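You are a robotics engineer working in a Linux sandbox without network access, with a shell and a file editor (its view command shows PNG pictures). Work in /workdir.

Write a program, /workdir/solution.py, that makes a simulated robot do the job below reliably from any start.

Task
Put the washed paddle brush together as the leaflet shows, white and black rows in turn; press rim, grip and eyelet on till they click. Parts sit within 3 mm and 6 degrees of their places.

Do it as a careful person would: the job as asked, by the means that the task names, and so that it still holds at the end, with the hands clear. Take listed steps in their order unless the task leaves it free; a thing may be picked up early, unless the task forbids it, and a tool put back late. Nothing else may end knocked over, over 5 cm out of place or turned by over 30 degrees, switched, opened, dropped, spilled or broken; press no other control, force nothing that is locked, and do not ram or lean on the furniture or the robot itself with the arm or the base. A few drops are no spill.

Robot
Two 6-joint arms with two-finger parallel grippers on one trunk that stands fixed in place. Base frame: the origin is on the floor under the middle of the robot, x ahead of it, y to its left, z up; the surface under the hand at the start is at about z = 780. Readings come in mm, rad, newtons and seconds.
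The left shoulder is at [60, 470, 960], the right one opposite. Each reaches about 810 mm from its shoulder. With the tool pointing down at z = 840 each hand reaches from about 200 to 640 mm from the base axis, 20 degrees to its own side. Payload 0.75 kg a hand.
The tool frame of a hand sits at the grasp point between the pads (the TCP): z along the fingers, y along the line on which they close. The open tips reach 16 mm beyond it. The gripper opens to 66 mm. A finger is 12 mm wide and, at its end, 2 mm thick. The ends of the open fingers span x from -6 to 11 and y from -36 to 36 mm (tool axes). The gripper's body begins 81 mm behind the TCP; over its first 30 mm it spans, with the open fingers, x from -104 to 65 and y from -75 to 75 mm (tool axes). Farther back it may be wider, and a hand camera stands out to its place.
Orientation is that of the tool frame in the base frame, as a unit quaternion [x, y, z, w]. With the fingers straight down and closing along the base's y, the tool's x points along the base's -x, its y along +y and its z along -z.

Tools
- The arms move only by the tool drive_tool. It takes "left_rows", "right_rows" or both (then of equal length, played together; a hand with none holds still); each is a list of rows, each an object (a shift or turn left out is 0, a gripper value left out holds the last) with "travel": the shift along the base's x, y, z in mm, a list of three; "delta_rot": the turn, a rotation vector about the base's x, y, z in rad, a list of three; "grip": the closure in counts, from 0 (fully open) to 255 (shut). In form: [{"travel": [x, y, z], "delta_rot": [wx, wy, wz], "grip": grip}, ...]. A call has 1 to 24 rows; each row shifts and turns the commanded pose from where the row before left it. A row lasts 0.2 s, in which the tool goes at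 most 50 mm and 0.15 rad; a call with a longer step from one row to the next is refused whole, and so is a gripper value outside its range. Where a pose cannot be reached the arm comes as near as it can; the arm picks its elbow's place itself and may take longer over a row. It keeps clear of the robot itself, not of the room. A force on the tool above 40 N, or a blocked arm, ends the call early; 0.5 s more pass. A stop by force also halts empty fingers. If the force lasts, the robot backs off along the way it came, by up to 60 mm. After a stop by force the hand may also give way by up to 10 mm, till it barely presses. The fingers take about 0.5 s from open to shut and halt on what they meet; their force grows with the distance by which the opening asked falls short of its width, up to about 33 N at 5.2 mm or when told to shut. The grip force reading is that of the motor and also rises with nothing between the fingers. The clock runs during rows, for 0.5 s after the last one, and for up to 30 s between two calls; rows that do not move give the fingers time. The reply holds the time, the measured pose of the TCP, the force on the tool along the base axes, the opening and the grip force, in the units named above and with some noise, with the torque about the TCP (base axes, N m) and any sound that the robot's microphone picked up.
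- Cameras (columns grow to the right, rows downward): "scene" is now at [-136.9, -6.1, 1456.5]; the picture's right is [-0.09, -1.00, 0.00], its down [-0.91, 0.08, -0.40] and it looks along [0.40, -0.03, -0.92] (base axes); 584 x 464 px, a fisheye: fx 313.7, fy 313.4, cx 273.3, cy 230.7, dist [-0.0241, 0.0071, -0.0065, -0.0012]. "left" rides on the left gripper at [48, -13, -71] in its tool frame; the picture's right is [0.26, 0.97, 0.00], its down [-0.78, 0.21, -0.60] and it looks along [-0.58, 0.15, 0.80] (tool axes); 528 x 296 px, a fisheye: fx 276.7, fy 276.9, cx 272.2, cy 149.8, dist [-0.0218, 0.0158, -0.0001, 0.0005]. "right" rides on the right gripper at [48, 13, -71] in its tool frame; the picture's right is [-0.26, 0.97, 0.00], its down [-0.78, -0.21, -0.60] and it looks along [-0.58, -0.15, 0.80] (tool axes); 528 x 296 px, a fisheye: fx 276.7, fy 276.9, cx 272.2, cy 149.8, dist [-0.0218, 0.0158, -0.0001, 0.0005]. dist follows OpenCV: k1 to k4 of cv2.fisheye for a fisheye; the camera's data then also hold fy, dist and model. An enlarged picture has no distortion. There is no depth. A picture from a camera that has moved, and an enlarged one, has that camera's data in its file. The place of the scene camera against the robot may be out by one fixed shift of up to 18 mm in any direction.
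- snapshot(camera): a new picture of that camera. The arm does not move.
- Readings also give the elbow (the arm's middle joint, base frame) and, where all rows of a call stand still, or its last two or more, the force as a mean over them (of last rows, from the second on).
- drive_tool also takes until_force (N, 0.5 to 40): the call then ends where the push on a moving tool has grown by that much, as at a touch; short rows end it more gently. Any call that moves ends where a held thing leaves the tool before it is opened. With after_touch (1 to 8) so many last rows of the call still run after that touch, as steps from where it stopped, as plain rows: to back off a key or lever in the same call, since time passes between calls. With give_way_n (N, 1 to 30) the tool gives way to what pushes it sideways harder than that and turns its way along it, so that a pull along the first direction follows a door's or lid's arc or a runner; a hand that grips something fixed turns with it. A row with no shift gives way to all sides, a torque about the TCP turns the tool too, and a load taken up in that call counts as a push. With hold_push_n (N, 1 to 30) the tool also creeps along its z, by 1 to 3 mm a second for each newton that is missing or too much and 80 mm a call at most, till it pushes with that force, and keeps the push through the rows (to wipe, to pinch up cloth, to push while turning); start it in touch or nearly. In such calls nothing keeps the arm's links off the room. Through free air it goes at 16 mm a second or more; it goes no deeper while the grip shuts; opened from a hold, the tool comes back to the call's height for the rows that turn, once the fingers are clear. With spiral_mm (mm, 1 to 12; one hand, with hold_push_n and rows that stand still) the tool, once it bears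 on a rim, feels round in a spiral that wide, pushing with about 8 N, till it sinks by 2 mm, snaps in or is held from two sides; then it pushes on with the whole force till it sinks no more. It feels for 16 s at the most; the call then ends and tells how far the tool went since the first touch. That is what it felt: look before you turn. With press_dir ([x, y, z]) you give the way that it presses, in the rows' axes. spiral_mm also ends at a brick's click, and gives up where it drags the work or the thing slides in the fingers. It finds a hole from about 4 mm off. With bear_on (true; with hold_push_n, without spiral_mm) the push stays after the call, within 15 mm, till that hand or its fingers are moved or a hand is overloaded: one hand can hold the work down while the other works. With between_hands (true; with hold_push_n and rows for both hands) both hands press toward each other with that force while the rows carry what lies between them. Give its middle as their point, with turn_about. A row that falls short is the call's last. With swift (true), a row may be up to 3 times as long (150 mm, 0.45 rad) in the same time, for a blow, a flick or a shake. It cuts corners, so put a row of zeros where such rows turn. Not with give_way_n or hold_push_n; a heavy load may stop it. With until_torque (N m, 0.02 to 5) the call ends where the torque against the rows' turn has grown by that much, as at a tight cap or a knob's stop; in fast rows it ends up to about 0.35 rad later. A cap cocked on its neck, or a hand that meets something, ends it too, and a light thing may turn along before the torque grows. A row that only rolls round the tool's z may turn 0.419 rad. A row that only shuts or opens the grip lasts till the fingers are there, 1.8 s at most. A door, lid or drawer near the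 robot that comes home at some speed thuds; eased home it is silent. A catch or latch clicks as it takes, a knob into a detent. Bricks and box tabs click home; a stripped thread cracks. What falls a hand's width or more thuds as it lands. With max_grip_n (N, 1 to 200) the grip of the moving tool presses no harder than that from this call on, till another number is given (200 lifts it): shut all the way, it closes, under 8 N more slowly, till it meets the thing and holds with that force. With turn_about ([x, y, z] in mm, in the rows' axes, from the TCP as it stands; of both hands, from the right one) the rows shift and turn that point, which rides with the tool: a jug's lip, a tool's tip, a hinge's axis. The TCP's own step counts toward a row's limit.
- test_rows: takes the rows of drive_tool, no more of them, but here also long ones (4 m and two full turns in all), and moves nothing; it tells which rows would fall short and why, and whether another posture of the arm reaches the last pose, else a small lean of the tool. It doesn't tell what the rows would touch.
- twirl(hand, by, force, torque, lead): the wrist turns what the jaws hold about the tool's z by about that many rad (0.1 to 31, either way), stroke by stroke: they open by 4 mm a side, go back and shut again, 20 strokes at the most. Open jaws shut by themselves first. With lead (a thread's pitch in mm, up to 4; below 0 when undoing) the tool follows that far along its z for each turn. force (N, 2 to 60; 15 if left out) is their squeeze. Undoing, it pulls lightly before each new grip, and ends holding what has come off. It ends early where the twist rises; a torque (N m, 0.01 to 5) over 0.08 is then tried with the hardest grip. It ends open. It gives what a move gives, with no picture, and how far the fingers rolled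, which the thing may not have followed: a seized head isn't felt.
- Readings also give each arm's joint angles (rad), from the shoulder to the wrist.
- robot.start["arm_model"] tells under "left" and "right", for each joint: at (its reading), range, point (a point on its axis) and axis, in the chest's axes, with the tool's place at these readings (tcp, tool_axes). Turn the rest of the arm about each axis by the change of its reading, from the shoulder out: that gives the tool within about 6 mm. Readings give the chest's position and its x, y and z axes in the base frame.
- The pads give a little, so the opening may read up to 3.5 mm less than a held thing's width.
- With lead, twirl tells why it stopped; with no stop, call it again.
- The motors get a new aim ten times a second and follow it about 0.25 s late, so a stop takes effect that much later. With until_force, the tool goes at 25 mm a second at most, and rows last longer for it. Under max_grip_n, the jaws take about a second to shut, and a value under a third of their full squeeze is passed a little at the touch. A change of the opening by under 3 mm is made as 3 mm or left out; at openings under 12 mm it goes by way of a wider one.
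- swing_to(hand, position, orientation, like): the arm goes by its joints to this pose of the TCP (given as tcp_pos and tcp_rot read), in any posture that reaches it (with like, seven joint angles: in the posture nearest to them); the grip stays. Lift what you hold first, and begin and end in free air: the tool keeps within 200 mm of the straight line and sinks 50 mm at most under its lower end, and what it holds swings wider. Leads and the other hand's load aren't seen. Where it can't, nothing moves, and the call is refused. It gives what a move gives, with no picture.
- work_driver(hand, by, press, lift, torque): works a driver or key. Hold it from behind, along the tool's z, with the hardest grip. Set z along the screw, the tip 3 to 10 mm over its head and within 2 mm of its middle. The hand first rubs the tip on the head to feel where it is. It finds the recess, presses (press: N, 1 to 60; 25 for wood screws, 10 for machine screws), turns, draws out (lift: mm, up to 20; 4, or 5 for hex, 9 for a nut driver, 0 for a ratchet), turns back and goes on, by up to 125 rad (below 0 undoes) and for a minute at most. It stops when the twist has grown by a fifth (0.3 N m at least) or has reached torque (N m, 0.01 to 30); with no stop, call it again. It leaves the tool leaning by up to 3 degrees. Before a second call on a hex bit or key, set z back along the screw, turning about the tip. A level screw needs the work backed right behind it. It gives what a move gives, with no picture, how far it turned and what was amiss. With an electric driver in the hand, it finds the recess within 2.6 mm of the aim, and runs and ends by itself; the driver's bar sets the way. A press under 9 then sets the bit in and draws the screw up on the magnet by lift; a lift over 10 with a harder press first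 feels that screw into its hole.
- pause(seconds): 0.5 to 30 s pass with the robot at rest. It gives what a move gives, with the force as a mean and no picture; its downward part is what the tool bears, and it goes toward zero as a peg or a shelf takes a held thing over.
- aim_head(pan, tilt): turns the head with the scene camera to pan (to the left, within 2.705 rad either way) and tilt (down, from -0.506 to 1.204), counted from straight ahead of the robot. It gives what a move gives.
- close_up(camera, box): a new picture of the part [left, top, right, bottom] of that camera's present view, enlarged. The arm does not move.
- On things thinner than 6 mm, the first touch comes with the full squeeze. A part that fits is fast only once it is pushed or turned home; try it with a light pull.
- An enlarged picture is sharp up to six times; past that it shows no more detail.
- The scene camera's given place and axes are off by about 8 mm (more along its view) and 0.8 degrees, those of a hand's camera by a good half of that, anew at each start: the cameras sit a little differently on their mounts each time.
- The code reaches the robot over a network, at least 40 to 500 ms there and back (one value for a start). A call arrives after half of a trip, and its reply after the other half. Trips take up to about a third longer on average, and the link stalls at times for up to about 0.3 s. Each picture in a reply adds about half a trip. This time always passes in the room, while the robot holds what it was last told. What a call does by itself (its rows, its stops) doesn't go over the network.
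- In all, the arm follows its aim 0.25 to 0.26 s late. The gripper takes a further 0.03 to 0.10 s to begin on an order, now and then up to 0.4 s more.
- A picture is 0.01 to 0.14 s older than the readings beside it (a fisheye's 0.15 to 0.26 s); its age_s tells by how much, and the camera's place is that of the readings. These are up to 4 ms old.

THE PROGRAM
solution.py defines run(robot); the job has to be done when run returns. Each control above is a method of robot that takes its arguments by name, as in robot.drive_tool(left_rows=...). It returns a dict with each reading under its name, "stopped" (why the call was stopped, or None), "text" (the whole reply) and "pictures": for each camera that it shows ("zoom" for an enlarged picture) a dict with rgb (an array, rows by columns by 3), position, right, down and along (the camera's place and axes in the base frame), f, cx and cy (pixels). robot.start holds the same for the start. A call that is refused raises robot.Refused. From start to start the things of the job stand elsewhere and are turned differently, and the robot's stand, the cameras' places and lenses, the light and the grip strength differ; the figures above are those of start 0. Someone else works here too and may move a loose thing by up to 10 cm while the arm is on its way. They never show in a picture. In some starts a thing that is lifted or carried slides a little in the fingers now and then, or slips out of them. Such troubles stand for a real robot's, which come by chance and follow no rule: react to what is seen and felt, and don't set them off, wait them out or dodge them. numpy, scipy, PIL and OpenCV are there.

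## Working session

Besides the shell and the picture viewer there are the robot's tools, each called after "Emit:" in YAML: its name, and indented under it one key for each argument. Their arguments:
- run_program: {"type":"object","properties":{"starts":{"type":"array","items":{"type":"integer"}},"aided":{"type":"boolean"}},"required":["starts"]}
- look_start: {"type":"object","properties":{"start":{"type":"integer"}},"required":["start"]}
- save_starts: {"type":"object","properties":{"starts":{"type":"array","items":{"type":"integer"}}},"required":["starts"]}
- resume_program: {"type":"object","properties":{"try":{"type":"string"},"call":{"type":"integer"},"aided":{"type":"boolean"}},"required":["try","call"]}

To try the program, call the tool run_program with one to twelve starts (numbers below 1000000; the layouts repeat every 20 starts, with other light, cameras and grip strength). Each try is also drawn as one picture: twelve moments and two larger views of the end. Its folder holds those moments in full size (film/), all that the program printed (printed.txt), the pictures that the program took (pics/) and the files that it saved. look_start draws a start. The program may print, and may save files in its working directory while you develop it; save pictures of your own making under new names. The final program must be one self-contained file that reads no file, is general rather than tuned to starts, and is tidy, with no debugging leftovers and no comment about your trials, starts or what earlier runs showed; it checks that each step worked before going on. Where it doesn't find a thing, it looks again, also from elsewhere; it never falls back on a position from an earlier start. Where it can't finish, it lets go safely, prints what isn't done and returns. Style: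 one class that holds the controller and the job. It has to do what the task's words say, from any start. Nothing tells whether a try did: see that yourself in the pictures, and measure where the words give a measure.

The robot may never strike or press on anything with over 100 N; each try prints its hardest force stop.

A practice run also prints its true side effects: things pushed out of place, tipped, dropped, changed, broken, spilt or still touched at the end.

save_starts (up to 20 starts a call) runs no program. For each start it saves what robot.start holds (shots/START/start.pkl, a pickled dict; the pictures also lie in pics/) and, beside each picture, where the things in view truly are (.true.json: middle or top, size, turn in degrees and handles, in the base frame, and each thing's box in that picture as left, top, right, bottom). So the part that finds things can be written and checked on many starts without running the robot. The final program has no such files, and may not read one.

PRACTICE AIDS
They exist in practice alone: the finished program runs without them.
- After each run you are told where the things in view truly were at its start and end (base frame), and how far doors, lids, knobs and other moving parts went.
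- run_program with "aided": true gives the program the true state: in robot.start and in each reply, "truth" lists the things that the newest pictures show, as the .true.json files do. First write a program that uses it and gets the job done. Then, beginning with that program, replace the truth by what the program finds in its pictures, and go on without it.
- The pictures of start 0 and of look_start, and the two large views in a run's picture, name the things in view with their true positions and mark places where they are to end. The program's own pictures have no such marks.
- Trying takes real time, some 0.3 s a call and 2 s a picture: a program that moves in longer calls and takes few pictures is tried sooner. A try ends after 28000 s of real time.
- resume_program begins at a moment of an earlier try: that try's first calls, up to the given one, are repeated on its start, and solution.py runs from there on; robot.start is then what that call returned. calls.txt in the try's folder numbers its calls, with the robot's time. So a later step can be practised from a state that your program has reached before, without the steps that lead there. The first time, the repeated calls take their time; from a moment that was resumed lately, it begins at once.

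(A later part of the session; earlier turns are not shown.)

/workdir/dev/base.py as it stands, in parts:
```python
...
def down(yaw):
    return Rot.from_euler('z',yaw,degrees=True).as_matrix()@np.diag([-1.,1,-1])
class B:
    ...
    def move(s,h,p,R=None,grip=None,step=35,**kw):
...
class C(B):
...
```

View /workdir/v/a.png

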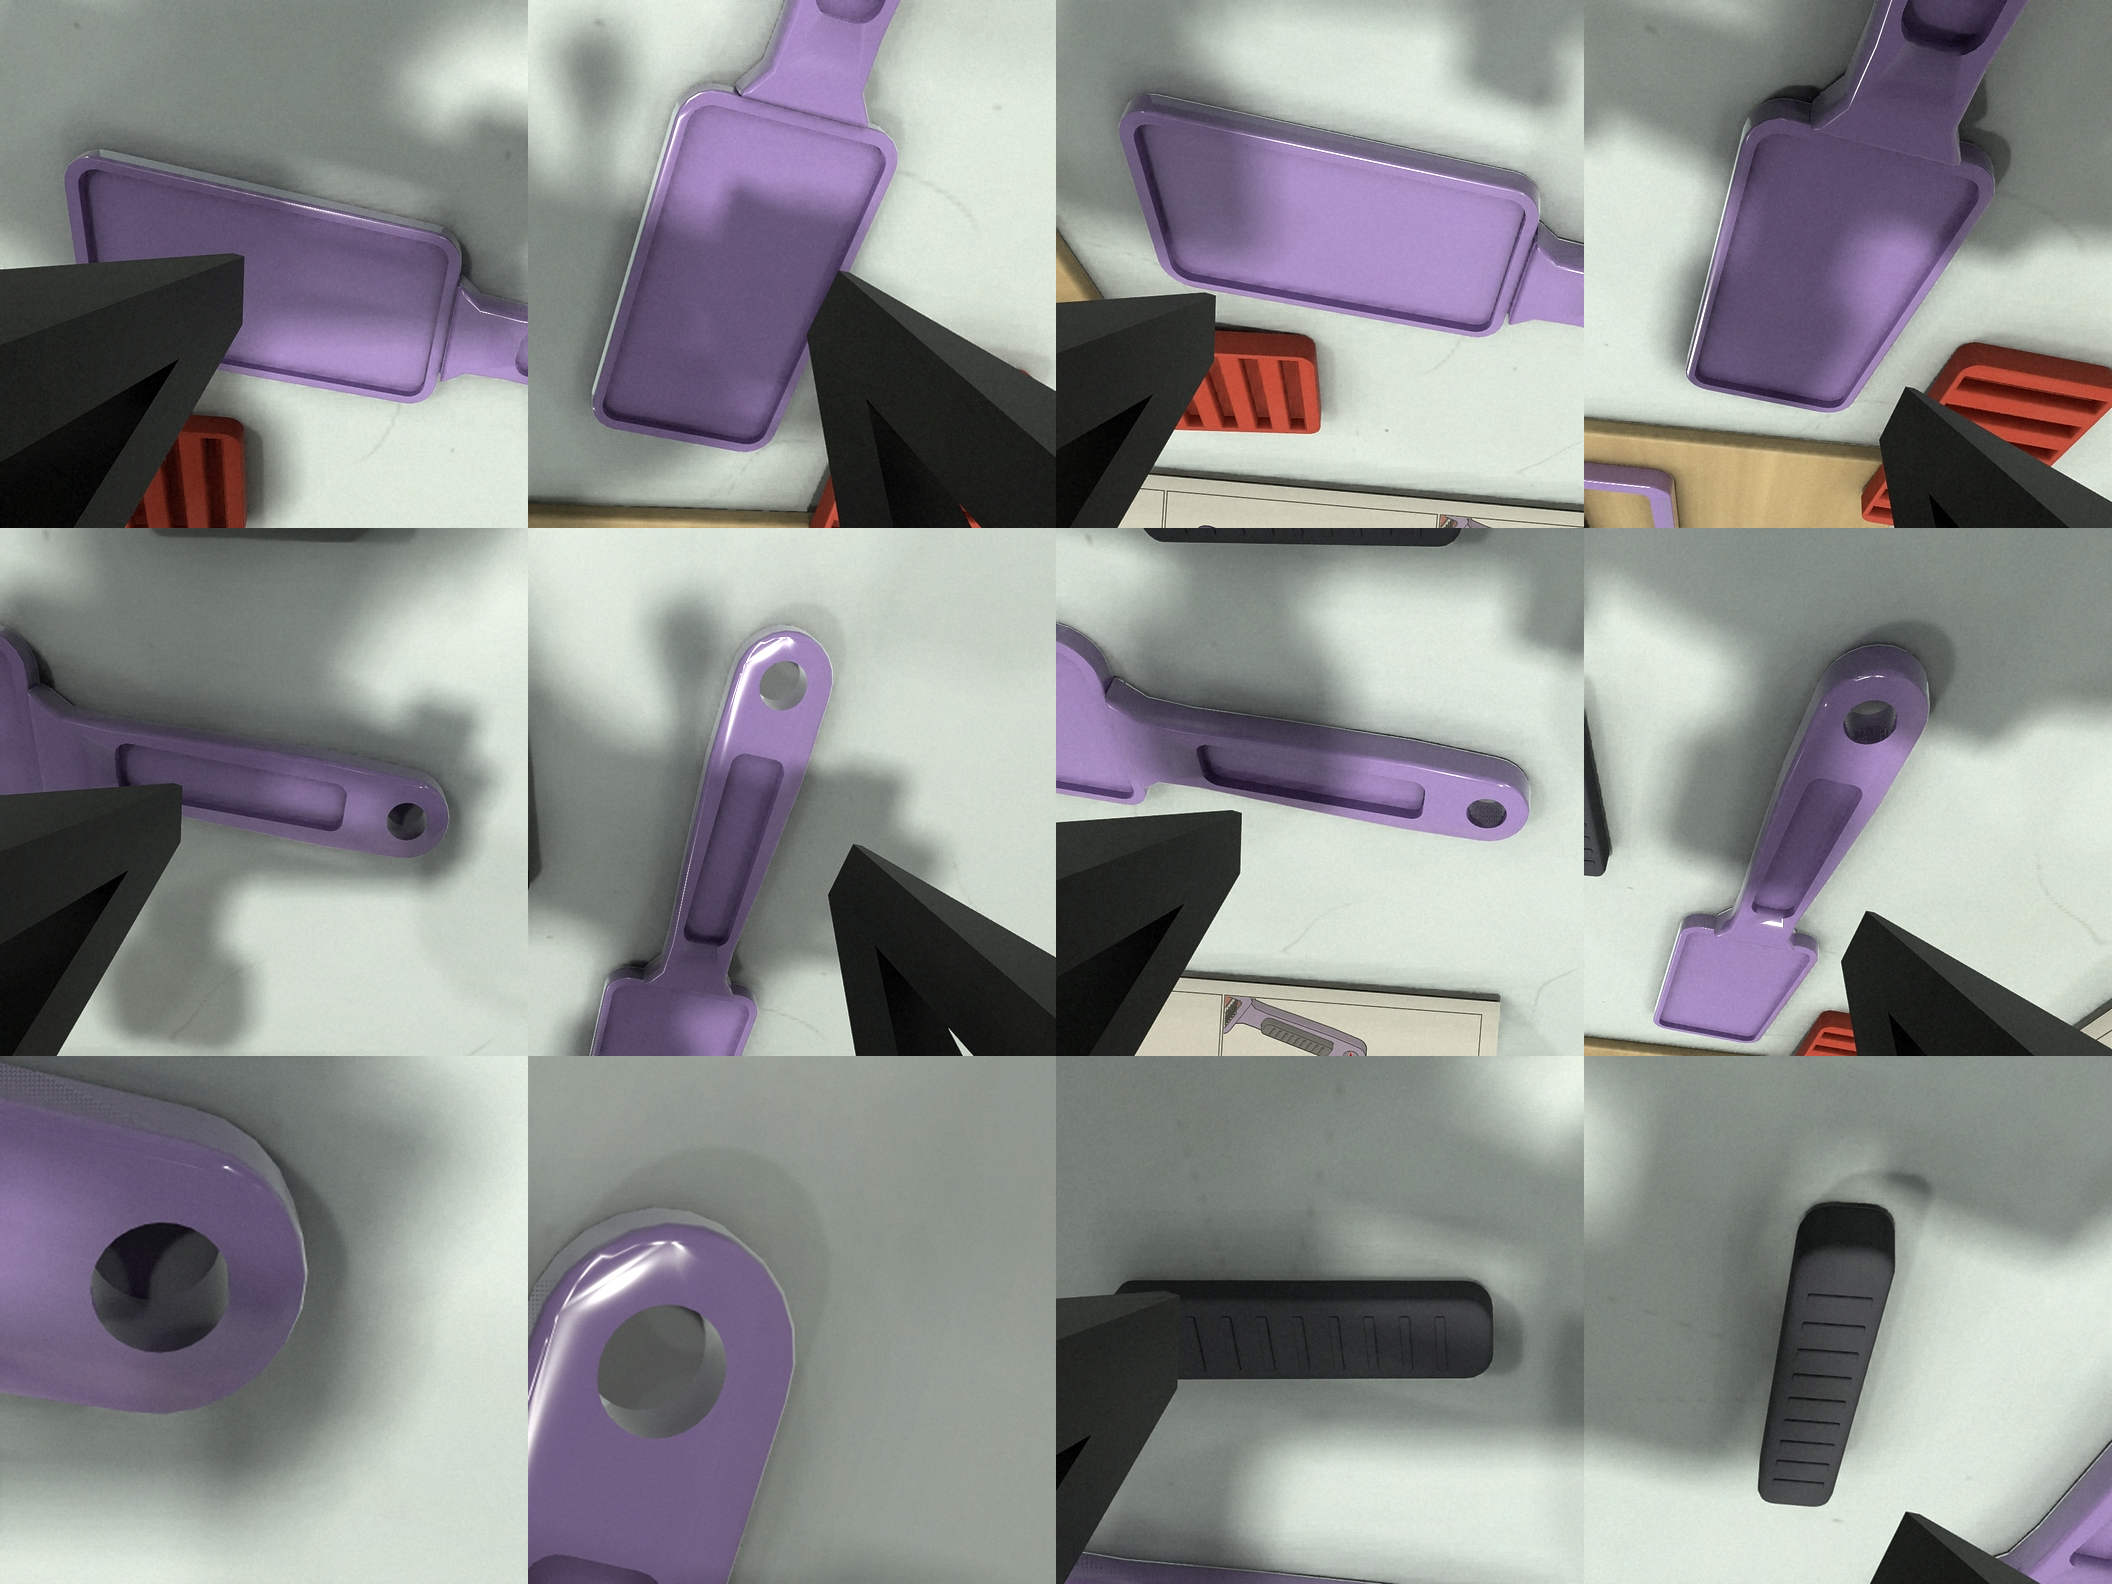

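View /workdir/v/a.png

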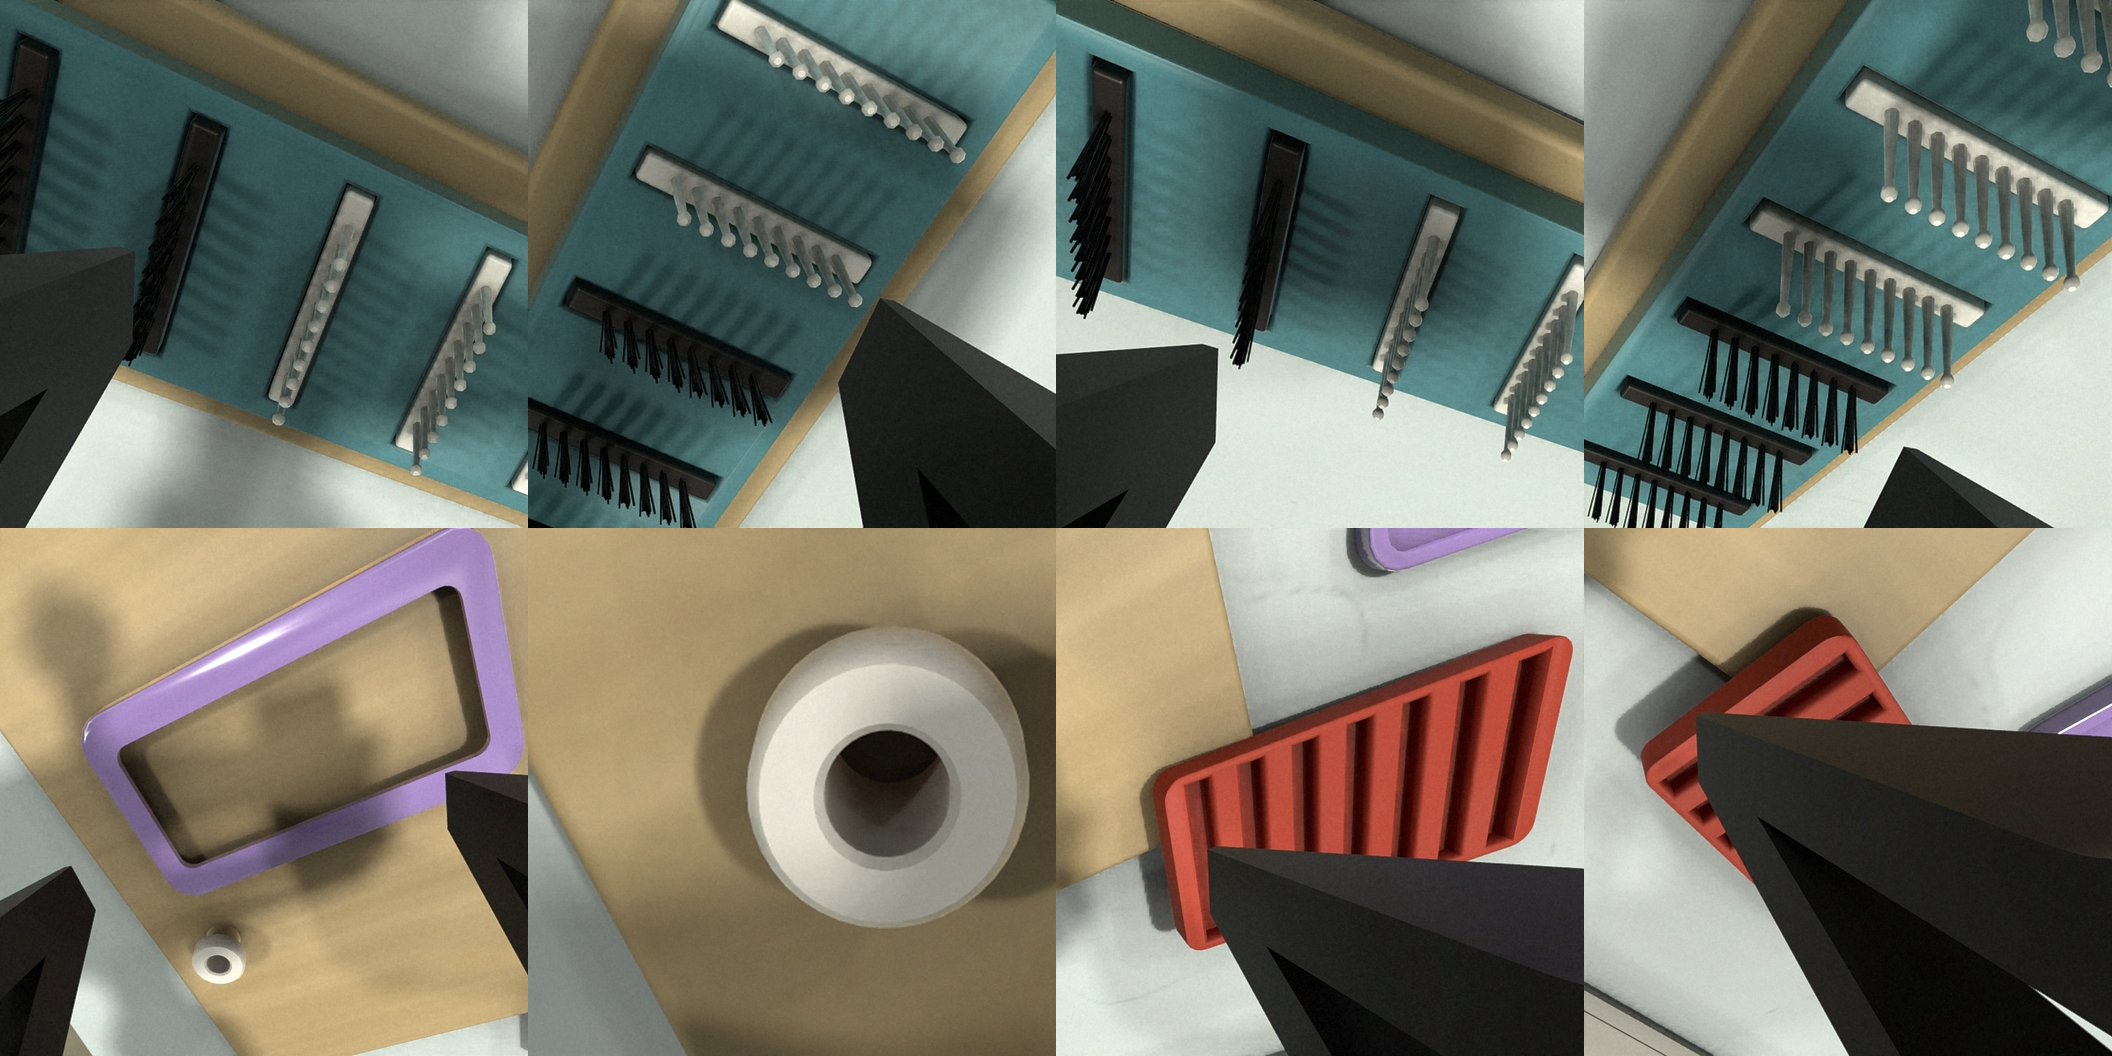

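```bash
cd /workdir; cat > dev/kin.py <<'E'
import numpy as np
from scipy.spatial.transform import Rotation as Rot
class Arm:
    def __init__(s,start,h):
        m=start['arm_model'][h]; k=[0,1,3,4,5,6]
        s.c=np.array(start['chest position']);
        s.q0=np.array(m['at'])[k]; s.rng=np.array(m['range'])[k]
        s.pt=np.array(m['point'])[k]+s.c; s.ax=np.array(m['axis'])[k]; s.ax/=np.linalg.norm(s.ax,axis=1)[:,None]
        s.tcp=np.array(m['tcp'])+s.c; s.R=Rot.from_matrix(np.array(m['tool_axes']).T).as_matrix()
    def fk(s,q):
        R=np.eye(3);t=np.zeros(3);P=[];A=[]
        for i in range(6):
            P.append(R@s.pt[i]+t);A.append(R@s.ax[i])
            Ri=Rot.from_rotvec(s.ax[i]*(q[i]-s.q0[i])).as_matrix()
            t=t+R@(s.pt[i]-Ri@s.pt[i]);R=R@Ri
        p=R@s.tcp+t;P=np.array(P);A=np.array(A)
        J=np.vstack([np.cross(A,p-P).T,A.T])
        return p,R@s.R,J,P
    def ik(s,p,R,q):
        q=np.array(q,float)
        for i in range(60):
            a,B,J,_=s.fk(q)
            e=np.r_[p-a,200*Rot.from_matrix(R@B.T).as_rotvec()]
            if np.abs(e).max()<1e-3:return q
            J=J*np.array([1,1,1,200,200,200])[:,None]
            d=np.linalg.solve(J.T@J+4*np.eye(6),J.T@e)
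            q=np.clip(q+d*min(1,0.3/np.abs(d).max()),s.rng[:,0],s.rng[:,1])
        return None
E
python3 - <<'E'
import sys,pickle,numpy as np
sys.path.insert(0,'dev')
from kin import *
np.set_printoptions(precision=3,suppress=True,linewidth=150)
for n in (0,3):
  st=pickle.load(open(f'shots/{n}/start.pkl','rb'))
  for h in('left','right'):
    a=Arm(st,h)
    p,R,J,P=a.fk(np.zeros(6));print(h,p,'\n',R.round(2).tolist(),'\n',P.round(1).tolist(),'\n',J[3:].T.round(3).tolist())
    print(a.fk(a.q0)[0],st[h+'_tcp_pos'],a.fk(a.q0)[1].round(3).tolist(),Rot.from_quat(st[h+'_tcp_rot']).as_matrix().round(3).tolist())
E
cat dev/base.py dev/kin.py > solution.py; cat >> solution.py <<'E'
def run(robot):
    b=C(robot); log=[]
    def rec(tag,h):
        log.append((tag,h,b.cmd[h],{k:v for k,v in b.last.items() if k not in('pictures','arm_model')}))
    rec('start','left');rec('start','right')
    h='left'
    P=np.array([380,230,880.])
    b.move(h,P,down(0));rec('go',h)
    for i in range(3):
        b.last=robot.pause(seconds=1.5);rec('pause',h)
    for ax in range(3):
        for sgn,n in((1,7),(-1,10)):
            for i in range(n):
                P=P+sgn*1.5*np.eye(3)[ax]
                b.move(h,P);rec('step%d'%ax,h)
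    for sgn,n in((1,5),(-1,8)):
        for i in range(n):
            b.move(h,P,Rot.from_euler('z',sgn*0.5,degrees=True).as_matrix()@b.cmd[h][1]);rec('yaw',h)
    rng=np.random.default_rng(1)
    for i in range(14):
        b.move(h,P+rng.normal(size=3)*8,down(0)@Rot.from_rotvec(rng.normal(size=3)*0.04).as_matrix());rec('rand',h)
    pickle.dump(log,open('log.pkl','wb'))
E
```

```text
left [ 119.444  469.93  1759.645] 
 [[1.0, 0.0, -0.0], [-0.0, 1.0, 0.0], [0.0, -0.0, 1.0]] 
 [[60.0, 469.9, 912.0], [60.0, 469.9, 960.0], [119.6, 469.9, 1260.0], [119.6, 469.9, 1459.9], [119.5, 469.9, 1559.9], [119.5, 469.9, 1664.6]] 
 [[0.0, 0.0, -1.0], [-0.0, 1.0, 0.0], [-0.0, 1.0, -0.0], [-0.0, -0.0, -1.0], [-0.0, 1.0, -0.0], [0.0, -0.0, -1.0]]
[ 288.6  205.1 1105.3] [288.7, 205.1, 1105.4] [[-1.0, 0.002, -0.009], [0.002, 1.0, 0.012], [0.009, 0.012, -1.0]] [[-1.0, 0.002, -0.008], [0.002, 1.0, 0.012], [0.008, 0.012, -1.0]]
right [ 119.482 -470.086 1759.731] 
 [[1.0, -0.0, -0.0], [0.0, 1.0, 0.0], [0.0, -0.0, 1.0]] 
 [[60.0, -470.1, 911.9], [60.0, -470.1, 960.0], [119.5, -470.1, 1260.0], [119.6, -470.1, 1460.0], [119.6, -470.2, 1560.0], [119.6, -470.1, 1664.7]] 
 [[0.0, 0.0, 1.0], [-0.0, 1.0, 0.0], [-0.0, 1.0, 0.0], [-0.0, -0.0, 1.0], [0.0, 1.0, -0.0], [0.0, 0.0, 1.0]]
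[ 348.   -57.8 1034.8] [348.0, -57.9, 1034.7] [[-1.0, -0.003, -0.011], [-0.003, 1.0, -0.014], [0.011, -0.014, -1.0]] [[-1.0, -0.004, -0.01], [-0.004, 1.0, -0.014], [0.01, -0.014, -1.0]]
left [ 119.469  470.014 1759.711] 
 [[1.0, 0.0, -0.0], [-0.0, 1.0, 0.0], [0.0, -0.0, 1.0]] 
 [[60.0, 470.0, 912.0], [60.0, 470.0, 960.0], [119.6, 470.0, 1260.0], [119.5, 470.0, 1460.0], [119.6, 470.0, 1560.0], [119.6, 470.0, 1664.7]] 
 [[0.0, 0.0, -1.0], [-0.0, 1.0, 0.0], [-0.0, 1.0, 0.0], [0.0, -0.0, -1.0], [-0.0, 1.0, -0.0], [0.0, -0.0, -1.0]]
[ 396.5  362.1 1018.5] [396.7, 362.0, 1018.5] [[-1.0, 0.002, -0.014], [0.002, 1.0, 0.007], [0.014, 0.006, -1.0]] [[-1.0, 0.002, -0.014], [0.002, 1.0, 0.006], [0.014, 0.006, -1.0]]
right [ 119.412 -470.003 1759.694] 
 [[1.0, -0.0, -0.0], [0.0, 1.0, -0.0], [0.0, 0.0, 1.0]] 
 [[60.0, -470.0, 911.9], [60.0, -470.0, 960.0], [119.6, -470.0, 1260.0], [119.5, -470.0, 1460.0], [119.5, -470.0, 1560.0], [119.6, -470.0, 1664.7]] 
 [[0.0, 0.0, 1.0], [-0.0, 1.0, 0.0], [-0.0, 1.0, 0.0], [-0.0, 0.0, 1.0], [-0.0, 1.0, 0.0], [-0.0, -0.0, 1.0]]
[ 285.2  -40.5 1064.1] [285.3, -40.5, 1064.0] [[-1.0, -0.005, -0.008], [-0.005, 1.0, -0.014], [0.008, -0.014, -1.0]] [[-1.0, -0.006, -0.008], [-0.006, 1.0, -0.014], [0.008, -0.014, -1.0]]
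```

Emit:
run_program:
  starts: [0,3,6,16]

```text
start 0: the program ran to its end; ended at 85 s after 82 calls; force stops 0; side effects: none; picture: runs/005_start0/film.png
truly, at the start (base frame, mm): paddle brush body middle [510.0, 55.0, 785.0], turned -90.0 degrees; pin row middle [438.0, 372.0, 803.0], turned -104.0 degrees; bristle row middle [411.0, 267.0, 802.0], turned -104.0 degrees; pin row middle [431.0, 346.0, 803.0], turned -104.0 degrees; bristle row middle [405.0, 241.0, 802.0], turned -104.0 degrees; pin row middle [425.0, 319.0, 803.0], turned -104.0 degrees; bristle row middle [398.0, 215.0, 802.0], turned -104.0 degrees; pin row middle [418.0, 293.0, 803.0], turned -104.0 degrees; slotted cushion middle [588.0, -61.0, 791.0], turned -88.0 degrees; brush rim middle [466.0, -176.0, 793.0], turned -80.0 degrees; handle grip middle [437.0, 101.0, 786.0], turned 101.0 degrees; hanging eyelet middle [526.0, -216.0, 796.0], turned -89.0 degrees; brush parts board middle [478.0, -174.0, 787.0], turned -80.0 degrees; drying rack middle [418.0, 293.0, 788.0], turned -104.0 degrees; brush leaflet middle [770.0, -9.0, 913.0], turned -83.0 degrees
truly, at the end (base frame, mm): paddle brush body middle [510.0, 55.0, 785.0], turned -90.0 degrees; pin row middle [438.0, 372.0, 803.0], turned -104.0 degrees; bristle row middle [411.0, 267.0, 802.0], turned -104.0 degrees; pin row middle [431.0, 346.0, 803.0], turned -104.0 degrees; bristle row middle [405.0, 241.0, 802.0], turned -104.0 degrees; pin row middle [425.0, 319.0, 803.0], turned -104.0 degrees; bristle row middle [398.0, 215.0, 802.0], turned -104.0 degrees; pin row middle [418.0, 293.0, 803.0], turned -104.0 degrees; slotted cushion middle [588.0, -61.0, 791.0], turned -88.0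 degrees; brush rim middle [466.0, -176.0, 793.0], turned -80.0 degrees; handle grip middle [437.0, 101.0, 786.0], turned 101.0 degrees; hanging eyelet middle [526.0, -216.0, 796.0], turned -89.0 degrees; drying rack middle [418.0, 293.0, 788.0], turned -104.0 degrees; brush parts board middle [478.0, -174.0, 787.0], turned -80.0 degrees; sideboard top drawer middle [492.0, 452.0, 640.0], slid to 0.0 (shut 0.0, open 400.0); hairbrush middle [674.0, 340.0, 796.0], turned 1.0 degrees
truly, parts that move: sideboard top drawer slides from 0 (shut) to 400 (open) mm: 0 at the start, 0 to 0 on the way, 0 at the end
.5] got [372.8 226.8 876.9] rot err [-0.3 -0.  -0.2] F [-0.2, 0.4, 1.2] None [] 62.8
left cmd [375.5 225.5 875.5] got [372.6 226.8 876.9] rot err [-0.5  0.1  0.2] F [-1.3, 2.5, 0.5] None [] 63.8
left cmd [375.5 225.5 875.5] got [372.6 227.3 876.7] rot err [-0.2  0.1  0.3] F [-2.0, 1.0, 0.3] None [] 64.7
left cmd [375.5 225.5 875.5] got [373.  227.8 876.7] rot err [-0.3  0.1  0.3] F [-0.6, 0.8, 0.3] None [] 65.7
left cmd [375.5 225.5 875.5] got [373.9 227.4 876.7] rot err [-0.5 -0.2  0.4] F [0.8, -1.2, 0.5] None [] 66.8
left cmd [375.5 225.5 875.5] got [373.8 227.8 876.6] rot err [-0.5 -0.1  0.1] F [-0.2, 0.1, 1.1] None [] 67.8
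left cmd [375.5 225.5 875.5] got [373.5 227.6 876.5] rot err [-0.5 -0.1  0. ] F [0.2, 1.2, 0.9] None [] 68.7
left cmd [375.5 225.5 875.5] got [373.5 227.4 876.3] rot err [-0.5  0.   0.1] F [-0.2, 0.7, 0.8] None [] 69.7
left cmd [375.5 225.5 875.5] got [373.4 228.  876.3] rot err [-0.3  0.   0.4] F [-1.1, 1.4, 0.6] None [] 70.8
left cmd [378.3 232.1 878.1] got [372.8 234.8 878.1] rot err [-0.4  0.1 -0.3] F [-3.9, 2.6, 0.2] None [] 71.8
left cmd [371.2 230.1 878.4] got [368.6 232.3 872.7] rot err [ 0.6  0.6 -0.1] F [3.7, -2.7, -1.5] None [] 72.8
left cmd [369.6 224.2 871.6] got [368.8 226.4 872.3] rot err [0.2 0.  0. ] F [1.0, -1.1, 1.0] None [] 73.7
left cmd [369.2 223.4 875.6] got [365.6 226.8 876.3] rot err [-0.2  0.   0.4] F [-3.1, 1.6, -0.5] None [] 74.9
left cmd [353.8 210.4 874.1] got [351.1 213.6 868.7] rot err [ 0.3  1.  -0.1] F [3.9, -3.7, -1.7] None [] 75.8
left cmd [392.4 216.6 872.5] got [388.  218.5 874.1] rot err [0.2 0.1 0.1] F [-2.0, 1.4, 0.8] None [] 77.2
left cmd [371.4 212.3 876.8] got [369.5 212.9 871.1] rot err [0.1 1.  0. ] F [3.5, -4.0, -0.4] None [] 78.2
left cmd [374.9 217.9 874.7] got [369.5 219.8 873.2] rot err [ 0.1  0.1 -0.1] F [-1.6, 2.0, -0.4] None [] 79.2
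left cmd [380.2 232.6 878.1] got [375.8 234.4 878.3] rot err [-0.3  0.2  0.1] F [-2.8, 2.5, 0.1] None [] 80.1
left cmd [382.5 216.9 882.8] got [379.8 218.7 877.7] rot err [ 0.2  1.  -0. ] F [4.1, -2.8, -1.9] None [] 81.1
left cmd [375.9 227.7 867.6] got [376.3 226.4 872.3] rot err [-0.8 -0.9 -0.2] F [1.1, -0.3, 2.2] None [] 82.0
left cmd [377.4 231.6 862.3] got [377.2 232.4 865.4] rot err [ 0.  -0.2  0. ] F [0.7, -0.3, 1.2] None [] 83.0
left cmd [369.  231.5 877.5] got [366.7 232.8 871.7] rot err [ 0.2  1.  -0.1] F [3.4, -3.3, -0.7] None [] 84.0
left cmd [374.6 221.9 881.7] got [369.4 226.2 874.9] rot err [0.5 0.9 0. ] F [-1.2, 1.4, -0.9] None [] 84.9

start 3: the program ran to its end; ended at 73 s after 82 calls; force stops 0; side effects: none; picture: runs/005_start3/film.png
truly, at the start (base frame, mm): paddle brush body middle [405.0, 46.0, 785.0], turned -103.0 degrees; pin row middle [335.0, 377.0, 803.0], turned -91.0 degrees; bristle row middle [332.0, 269.0, 802.0], turned -91.0 degrees; pin row middle [334.0, 350.0, 803.0], turned -91.0 degrees; bristle row middle [331.0, 242.0, 802.0], turned -91.0 degrees; pin row middle [333.0, 323.0, 803.0], turned -91.0 degrees; bristle row middle [331.0, 215.0, 802.0], turned -91.0 degrees; pin row middle [333.0, 296.0, 803.0], turned -91.0 degrees; slotted cushion middle [307.0, -20.0, 785.0], turned 73.0 degrees; brush rim middle [368.0, -185.0, 793.0], turned -90.0 degrees; handle grip middle [228.0, -252.0, 786.0], turned -34.0 degrees; hanging eyelet middle [283.0, -113.0, 796.0], turned -145.0 degrees; drying rack middle [333.0, 296.0, 788.0], turned -91.0 degrees; hairbrush middle [574.0, 340.0, 796.0], turned 1.0 degrees; hair clump middle [646.0, 342.0, 814.0]; hairbrush middle [563.0, 486.0, 796.0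], turned 9.0 degrees
truly, at the end (base frame, mm): paddle brush body middle [405.0, 46.0, 785.0], turned -103.0 degrees; pin row middle [335.0, 377.0, 803.0], turned -91.0 degrees; bristle row middle [332.0, 269.0, 802.0], turned -91.0 degrees; pin row middle [334.0, 350.0, 803.0], turned -91.0 degrees; bristle row middle [331.0, 242.0, 802.0], turned -91.0 degrees; pin row middle [333.0, 323.0, 803.0], turned -91.0 degrees; bristle row middle [331.0, 215.0, 802.0], turned -91.0 degrees; pin row middle [333.0, 296.0, 803.0], turned -91.0 degrees; slotted cushion middle [307.0, -20.0, 785.0], turned 73.0 degrees; brush rim middle [368.0, -185.0, 793.0], turned -90.0 degrees; handle grip middle [228.0, -252.0, 786.0], turned -34.0 degrees; hanging eyelet middle [283.0, -113.0, 796.0], turned -145.0 degrees; drying rack middle [333.0, 296.0, 788.0], turned -91.0 degrees; hairbrush middle [574.0, 340.0, 796.0], turned 1.0 degrees; hair clump middle [646.0, 342.0, 814.0]; brush parts board middle [380.0, -185.0, 787.0], turned -90.0 degrees
ot [374.9 226.4 877.8] rot err [ 0.1 -0.5  0. ] F [0.2, 0.0, 2.0] None [] 54.3
left cmd [375.5 225.5 875.5] got [374.6 226.2 877.6] rot err [ 0.  -0.5  0.1] F [-1.0, 1.4, 0.9] None [] 55.1
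left cmd [375.5 225.5 875.5] got [374.9 226.2 877.6] rot err [ 0.  -0.5  0.4] F [0.0, 0.8, 1.2] None [] 55.9
left cmd [375.5 225.5 875.5] got [374.7 225.8 877.6] rot err [ 0.  -0.3 -0.2] F [0.0, -0.4, 1.5] None [] 56.7
left cmd [375.5 225.5 875.5] got [375.1 225.8 877.5] rot err [ 0.  -0.6  0.3] F [0.8, -0.9, 1.3] None [] 57.5
left cmd [375.5 225.5 875.5] got [374.7 225.7 877.3] rot err [-0.1 -0.5  0.2] F [-0.8, -0.8, 0.4] None [] 58.4
left cmd [375.5 225.5 875.5] got [374.8 225.9 877.3] rot err [-0.  -0.5  0.4] F [0.3, -1.3, 1.2] None [] 59.2
left cmd [375.5 225.5 875.5] got [374.8 226.2 877.1] rot err [ 0.1 -0.5  0.2] F [1.4, -1.2, 0.9] None [] 60.0
left cmd [375.5 225.5 875.5] got [374.5 225.9 876.9] rot err [-0.  -0.3  0.1] F [-1.3, 0.4, 0.0] None [] 60.8
left cmd [378.3 232.1 878.1] got [373.9 233.2 877.7] rot err [-0.1 -0.2 -0. ] F [-3.5, 2.6, -0.3] None [] 61.6
left cmd [371.2 230.1 878.4] got [370.5 231.4 873.2] rot err [0.9 0.3 0.3] F [3.1, -4.2, -0.3] None [] 62.5
left cmd [369.6 224.2 871.6] got [368.6 225.2 871. ] rot err [ 0.6 -0.4 -0.1] F [2.6, -1.8, 0.7] None [] 63.3
left cmd [369.2 223.4 875.6] got [366.  226.4 875.1] rot err [ 0.4 -0.3  0. ] F [-3.7, 2.6, -1.0] None [] 64.1
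left cmd [353.8 210.4 874.1] got [352.1 210.9 869. ] rot err [ 0.6  0.5 -0.3] F [3.1, -2.9, -1.1] None [] 65.0
left cmd [392.4 216.6 872.5] got [389.2 219.4 872.2] rot err [0.7 0.1 0.1] F [-3.2, 1.9, 0.8] None [] 66.0
left cmd [371.4 212.3 876.8] got [370.8 211.5 871.7] rot err [ 0.5  0.9 -0.1] F [3.9, -4.0, -1.0] None [] 66.8
left cmd [374.9 217.9 874.7] got [372.5 219.6 873.5] rot err [ 0.5 -0.2  0.2] F [-3.0, 3.0, -0.9] None [] 67.6
left cmd [380.2 232.6 878.1] got [377.6 233.4 878.1] rot err [ 0.1 -0.3  0.3] F [-3.8, 3.1, -0.2] None [] 68.5
left cmd [382.5 216.9 882.8] got [381.4 217.5 877.1] rot err [ 0.5  0.6 -0.2] F [3.6, -2.4, -0.1] None [] 69.3
left cmd [375.9 227.7 867.6] got [377.3 225.5 872.6] rot err [-0.4 -1.1 -0.2] F [0.2, -0.5, 1.1] None [] 70.1
left cmd [377.4 231.6 862.3] got [378.3 231.6 867.3] rot err [ 0.  -1.1  0. ] F [0.1, -0.4, 0.4] None [] 70.9
left cmd [369.  231.5 877.5] got [368.5 232.1 872.8] rot err [ 0.7  0.6 -0.1] F [3.0, -3.0, -0.5] None [] 71.7
left cmd [374.6 221.9 881.7] got [369.3 224.9 876.1] rot err [0.7 0.9 0. ] F [-1.3, 1.6, -0.7] None [] 72.6

start 6: the program ran to its end; ended at 91 s after 82 calls; force stops 0; side effects: none; picture: runs/005_start6/film.png
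truly, at the start (base frame, mm): paddle brush body middle [510.0, 55.0, 785.0], turned -90.0 degrees; pin row middle [378.0, 377.0, 803.0], turned -84.0 degrees; bristle row middle [389.0, 269.0, 802.0], turned -84.0 degrees; pin row middle [381.0, 350.0, 803.0], turned -84.0 degrees; bristle row middle [391.0, 242.0, 802.0], turned -84.0 degrees; pin row middle [383.0, 323.0, 803.0], turned -84.0 degrees; bristle row middle [394.0, 215.0, 802.0], turned -84.0 degrees; pin row middle [386.0, 296.0, 803.0], turned -84.0 degrees; slotted cushion middle [425.0, 104.0, 785.0], turned 103.0 degrees; brush rim middle [468.0, -188.0, 793.0], turned -91.0 degrees; handle grip middle [581.0, -73.0, 786.0], turned 18.0 degrees; hanging eyelet middle [583.0, 91.0, 788.0], turned -122.0 degrees; drying rack middle [386.0, 296.0, 788.0], turned -84.0 degrees; brush parts board middle [480.0, -188.0, 787.0], turned -91.0 degrees; hairbrush middle [674.0, 340.0, 796.0], turned 1.0 degrees; hairbrush middle [663.0, 486.0, 796.0], turned 9.0 degrees
truly, at the end (base frame, mm): paddle brush body middle [510.0, 55.0, 785.0], turned -90.0 degrees; pin row middle [378.0, 377.0, 803.0], turned -84.0 degrees; bristle row middle [389.0, 269.0, 802.0], turned -84.0 degrees; pin row middle [381.0, 350.0, 803.0], turned -84.0 degrees; bristle row middle [391.0, 242.0, 802.0], turned -84.0 degrees; pin row middle [383.0, 323.0, 803.0], turned -84.0 degrees; bristle row middle [394.0, 215.0, 802.0], turned -84.0 degrees; pin row middle [386.0, 296.0, 803.0], turned -84.0 degrees; slotted cushion middle [425.0, 104.0, 785.0], turned 103.0 degrees; brush rim middle [468.0, -188.0, 793.0], turned -91.0 degrees; handle grip middle [581.0, -73.0, 786.0], turned 18.0 degrees; hanging eyelet middle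 [583.0, 91.0, 788.0], turned -122.0 degrees; drying rack middle [386.0, 296.0, 788.0], turned -84.0 degrees; brush parts board middle [480.0, -188.0, 787.0], turned -91.0 degrees; sideboard top drawer middle [492.0, 452.0, 640.0], slid to 0.0 (shut 0.0, open 400.0); hairbrush middle [674.0, 340.0, 796.0], turned 1.0 degrees
truly, parts that move: sideboard top drawer slides from 0 (shut) to 400 (open) mm: 0 at the start, 0 to 0 on the way, 0 at the end
5.5 875.5] got [375.6 226.5 877.9] rot err [-0.1 -0.6 -0.3] F [0.2, -0.9, 0.9] None [] 67.9
left cmd [375.5 225.5 875.5] got [375.5 226.5 877.8] rot err [-0.1 -0.6  0.2] F [0.0, -0.1, 1.5] None [] 68.9
left cmd [375.5 225.5 875.5] got [375.7 226.8 877.8] rot err [ 0.  -0.6  0.6] F [-0.6, 0.1, 1.0] None [] 70.0
left cmd [375.5 225.5 875.5] got [375.  226.6 877.6] rot err [-0.1 -0.3 -0.1] F [-1.4, 1.6, 1.2] None [] 71.0
left cmd [375.5 225.5 875.5] got [374.9 226.8 877.5] rot err [ 0.  -0.5  0.1] F [0.8, -1.4, 1.5] None [] 72.0
left cmd [375.5 225.5 875.5] got [374.9 227.  877.3] rot err [ 0.1 -0.5  0.3] F [0.1, 0.2, 0.1] None [] 73.2
left cmd [375.5 225.5 875.5] got [374.9 227.2 877.3] rot err [ 0.1 -0.5  0.7] F [-0.2, 0.8, -0.1] None [] 74.2
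left cmd [375.5 225.5 875.5] got [374.9 227.3 877.2] rot err [ 0.2 -0.5  0.5] F [-0.1, 0.5, 1.3] None [] 75.2
left cmd [375.5 225.5 875.5] got [374.9 227.5 877.2] rot err [ 0.2 -0.5  0.4] F [0.0, 0.2, 0.1] None [] 76.3
left cmd [378.3 232.1 878.1] got [374.4 233.4 880.1] rot err [-0.2 -0.5  0.1] F [-3.2, 2.8, 0.3] None [] 77.3
left cmd [371.2 230.1 878.4] got [369.2 231.8 873.4] rot err [ 1.   0.5 -0. ] F [4.3, -2.8, -0.7] None [] 78.4
left cmd [369.6 224.2 871.6] got [369.9 227.5 871.9] rot err [0.1 0.  0.1] F [2.8, -2.0, 0.0] None [] 79.5
left cmd [369.2 223.4 875.6] got [367.8 227.  876.7] rot err [ 0.2 -0.2  0.5] F [-2.5, 1.8, 0.3] None [] 80.5
left cmd [353.8 210.4 874.1] got [352.3 212.  869. ] rot err [ 0.6  0.5 -0.2] F [2.7, -2.8, -1.6] None [] 81.5
left cmd [392.4 216.6 872.5] got [387.5 219.8 874.4] rot err [0.3 0.  0.1] F [-1.8, 3.0, 1.0] None [] 82.8
left cmd [371.4 212.3 876.8] got [368.1 212.9 872.2] rot err [0.5 0.6 0. ] F [3.0, -3.2, -2.0] None [] 83.8
left cmd [374.9 217.9 874.7] got [370.6 221.  875.7] rot err [ 0.1 -0.3 -0. ] F [-2.4, 1.8, -0.3] None [] 84.9
left cmd [380.2 232.6 878.1] got [377.3 234.6 881.5] rot err [-0.2 -0.3 -0.1] F [-2.2, 2.5, -0.8] None [] 85.9
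left cmd [382.5 216.9 882.8] got [380.4 218.2 879.2] rot err [0.5 0.3 0.2] F [4.6, -3.6, -1.4] None [] 87.0
left cmd [375.9 227.7 867.6] got [376.2 227.1 872.7] rot err [-0.5 -1.  -0.1] F [-0.2, 0.4, 0.8] None [] 88.0
left cmd [377.4 231.6 862.3] got [377.6 233.  868.4] rot err [ 0.2 -0.9  0.1] F [0.8, 0.4, 2.5] None [] 89.0
left cmd [369.  231.5 877.5] got [367.8 233.3 872.6] rot err [0.7 0.7 0.2] F [3.2, -2.6, -1.5] None [] 90.1
left cmd [374.6 221.9 881.7] got [370.4 227.  876.6] rot err [0.6 0.9 0.1] F [0.4, -0.1, -1.0] None [] 91.1

start 16: the program ran to its end; ended at 89 s after 82 calls; force stops 0; side effects: none; picture: runs/005_start16/film.png
truly, at the start (base frame, mm): paddle brush body middle [412.0, 28.0, 785.0], turned -65.0 degrees; pin row middle [303.0, 375.0, 803.0], turned -92.0 degrees; bristle row middle [300.0, 267.0, 802.0], turned -92.0 degrees; pin row middle [302.0, 348.0, 803.0], turned -92.0 degrees; bristle row middle [299.0, 240.0, 802.0], turned -92.0 degrees; pin row middle [302.0, 321.0, 803.0], turned -92.0 degrees; bristle row middle [299.0, 213.0, 802.0], turned -92.0 degrees; pin row middle [301.0, 294.0, 803.0], turned -92.0 degrees; slotted cushion middle [486.0, 10.0, 789.0], turned -49.0 degrees; brush rim middle [368.0, -185.0, 793.0], turned -90.0 degrees; handle grip middle [252.0, -64.0, 786.0], turned -158.0 degrees; hanging eyelet middle [232.0, -130.0, 788.0], turned -25.0 degrees; brush parts board middle [380.0, -185.0, 787.0], turned -90.0 degrees; drying rack middle [301.0, 294.0, 788.0], turned -92.0 degrees; brush leaflet middle [665.0, -28.0, 913.0], turned -94.0 degrees; hairbrush middle [574.0, 340.0, 796.0], turned 1.0 degrees
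truly, at the end (base frame, mm): paddle brush body middle [412.0, 28.0, 785.0], turned -65.0 degrees; pin row middle [303.0, 375.0, 803.0], turned -92.0 degrees; bristle row middle [300.0, 267.0, 802.0], turned -92.0 degrees; pin row middle [302.0, 348.0, 803.0], turned -92.0 degrees; bristle row middle [299.0, 240.0, 802.0], turned -92.0 degrees; pin row middle [302.0, 321.0, 803.0], turned -92.0 degrees; bristle row middle [299.0, 213.0, 802.0], turned -92.0 degrees; pin row middle [301.0, 294.0, 803.0], turned -92.0 degrees; slotted cushion middle [486.0, 10.0, 789.0], turned -49.0 degrees; brush rim middle [368.0, -185.0, 793.0], turned -90.0 degrees; handle grip middle [252.0, -64.0, 786.0], turned -158.0 degrees; hanging eyelet middle [232.0, -130.0, 788.0], turned -25.0 degrees; drying rack middle [301.0, 294.0, 788.0], turned -92.0 degrees; brush parts board middle [380.0, -185.0, 787.0], turned -90.0 degrees; hairbrush middle [574.0, 340.0, 796.0], turned 1.0 degrees; hair clump middle [646.0, 342.0, 814.0]
[374.4 226.1 877.7] rot err [-0.3 -0.4  0. ] F [0.6, 0.1, 1.2] None [] 65.8
left cmd [375.5 225.5 875.5] got [374.3 226.3 877.6] rot err [-0.2 -0.5  0.3] F [-0.4, -0.1, 0.7] None [] 66.8
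left cmd [375.5 225.5 875.5] got [374.3 226.3 877.5] rot err [-0.3 -0.3  0.4] F [1.1, 0.4, 0.7] None [] 67.8
left cmd [375.5 225.5 875.5] got [374.2 226.4 877.3] rot err [-0.3 -0.5  0.1] F [1.5, -1.4, 0.7] None [] 68.8
left cmd [375.5 225.5 875.5] got [374.3 226.4 877.2] rot err [-0.3 -0.5  0.6] F [-0.4, 0.4, 1.4] None [] 69.9
left cmd [375.5 225.5 875.5] got [374.2 226.5 877.1] rot err [-0.2 -0.5  0.3] F [-0.3, -0.5, 0.4] None [] 70.9
left cmd [375.5 225.5 875.5] got [374.2 226.5 877. ] rot err [-0.2 -0.5  0.3] F [0.0, -0.2, 1.4] None [] 71.8
left cmd [375.5 225.5 875.5] got [373.6 226.5 876.8] rot err [-0.2 -0.2 -0.3] F [-0.9, 1.1, 0.5] None [] 73.1
left cmd [375.5 225.5 875.5] got [373.7 226.7 876.8] rot err [-0.2 -0.2  0.1] F [0.5, 0.1, 0.5] None [] 74.1
left cmd [378.3 232.1 878.1] got [373.9 233.6 878.4] rot err [-0.5 -0.2 -0.1] F [-3.0, 2.4, 0.1] None [] 75.2
left cmd [371.2 230.1 878.4] got [369.3 231.2 873.4] rot err [ 0.7  0.6 -0. ] F [3.5, -3.1, -1.9] None [] 76.2
left cmd [369.6 224.2 871.6] got [368.8 226.2 872.3] rot err [ 0.2 -0.1 -0.1] F [1.6, -1.1, 0.9] None [] 77.2
left cmd [369.2 223.4 875.6] got [366.1 226.4 875.7] rot err [-0.1 -0.1  0.1] F [-2.1, 2.8, -0.2] None [] 78.3
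left cmd [353.8 210.4 874.1] got [350.9 211.3 867.4] rot err [ 0.2  0.9 -0.2] F [2.9, -3.5, -1.5] None [] 79.3
left cmd [392.4 216.6 872.5] got [387.3 220.5 871.8] rot err [ 0.6 -0.  -0.1] F [-2.8, 2.8, 0.5] None [] 80.5
left cmd [371.4 212.3 876.8] got [368.7 213.  871. ] rot err [ 0.4  0.8 -0.3] F [3.1, -2.7, -0.7] None [] 81.5
left cmd [374.9 217.9 874.7] got [371.2 220.7 872.8] rot err [-0.2 -0.2  0.1] F [-3.1, 1.9, 0.5] None [] 82.5
left cmd [380.2 232.6 878.1] got [376.7 234.5 877.9] rot err [-0.3 -0.3  0.3] F [-3.0, 2.2, 0.3] None [] 83.5
left cmd [382.5 216.9 882.8] got [380.4 218.3 877.7] rot err [0.3 0.8 0.1] F [3.7, -2.3, -0.3] None [] 84.5
left cmd [375.9 227.7 867.6] got [375.2 226.9 871. ] rot err [-0.7 -0.8 -0.2] F [0.9, 0.6, -0.1] None [] 85.6
left cmd [377.4 231.6 862.3] got [376.5 232.6 866.5] rot err [-0.1 -0.6  0. ] F [0.0, -0.7, 2.4] None [] 86.6
left cmd [369.  231.5 877.5] got [366.4 232.6 872.1] rot err [ 0.3  0.7 -0.2] F [3.9, -3.0, -1.4] None [] 87.6
left cmd [374.6 221.9 881.7] got [369.  226.3 876.5] rot err [ 0.4  0.9 -0.1] F [-0.8, 0.5, -0.8] None [] 88.8
```

```bash
ls /workdir/runs
```

```text
002_start1
003_start0
004_start0
005_start0
005_start16
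005_start3
005_start6
```

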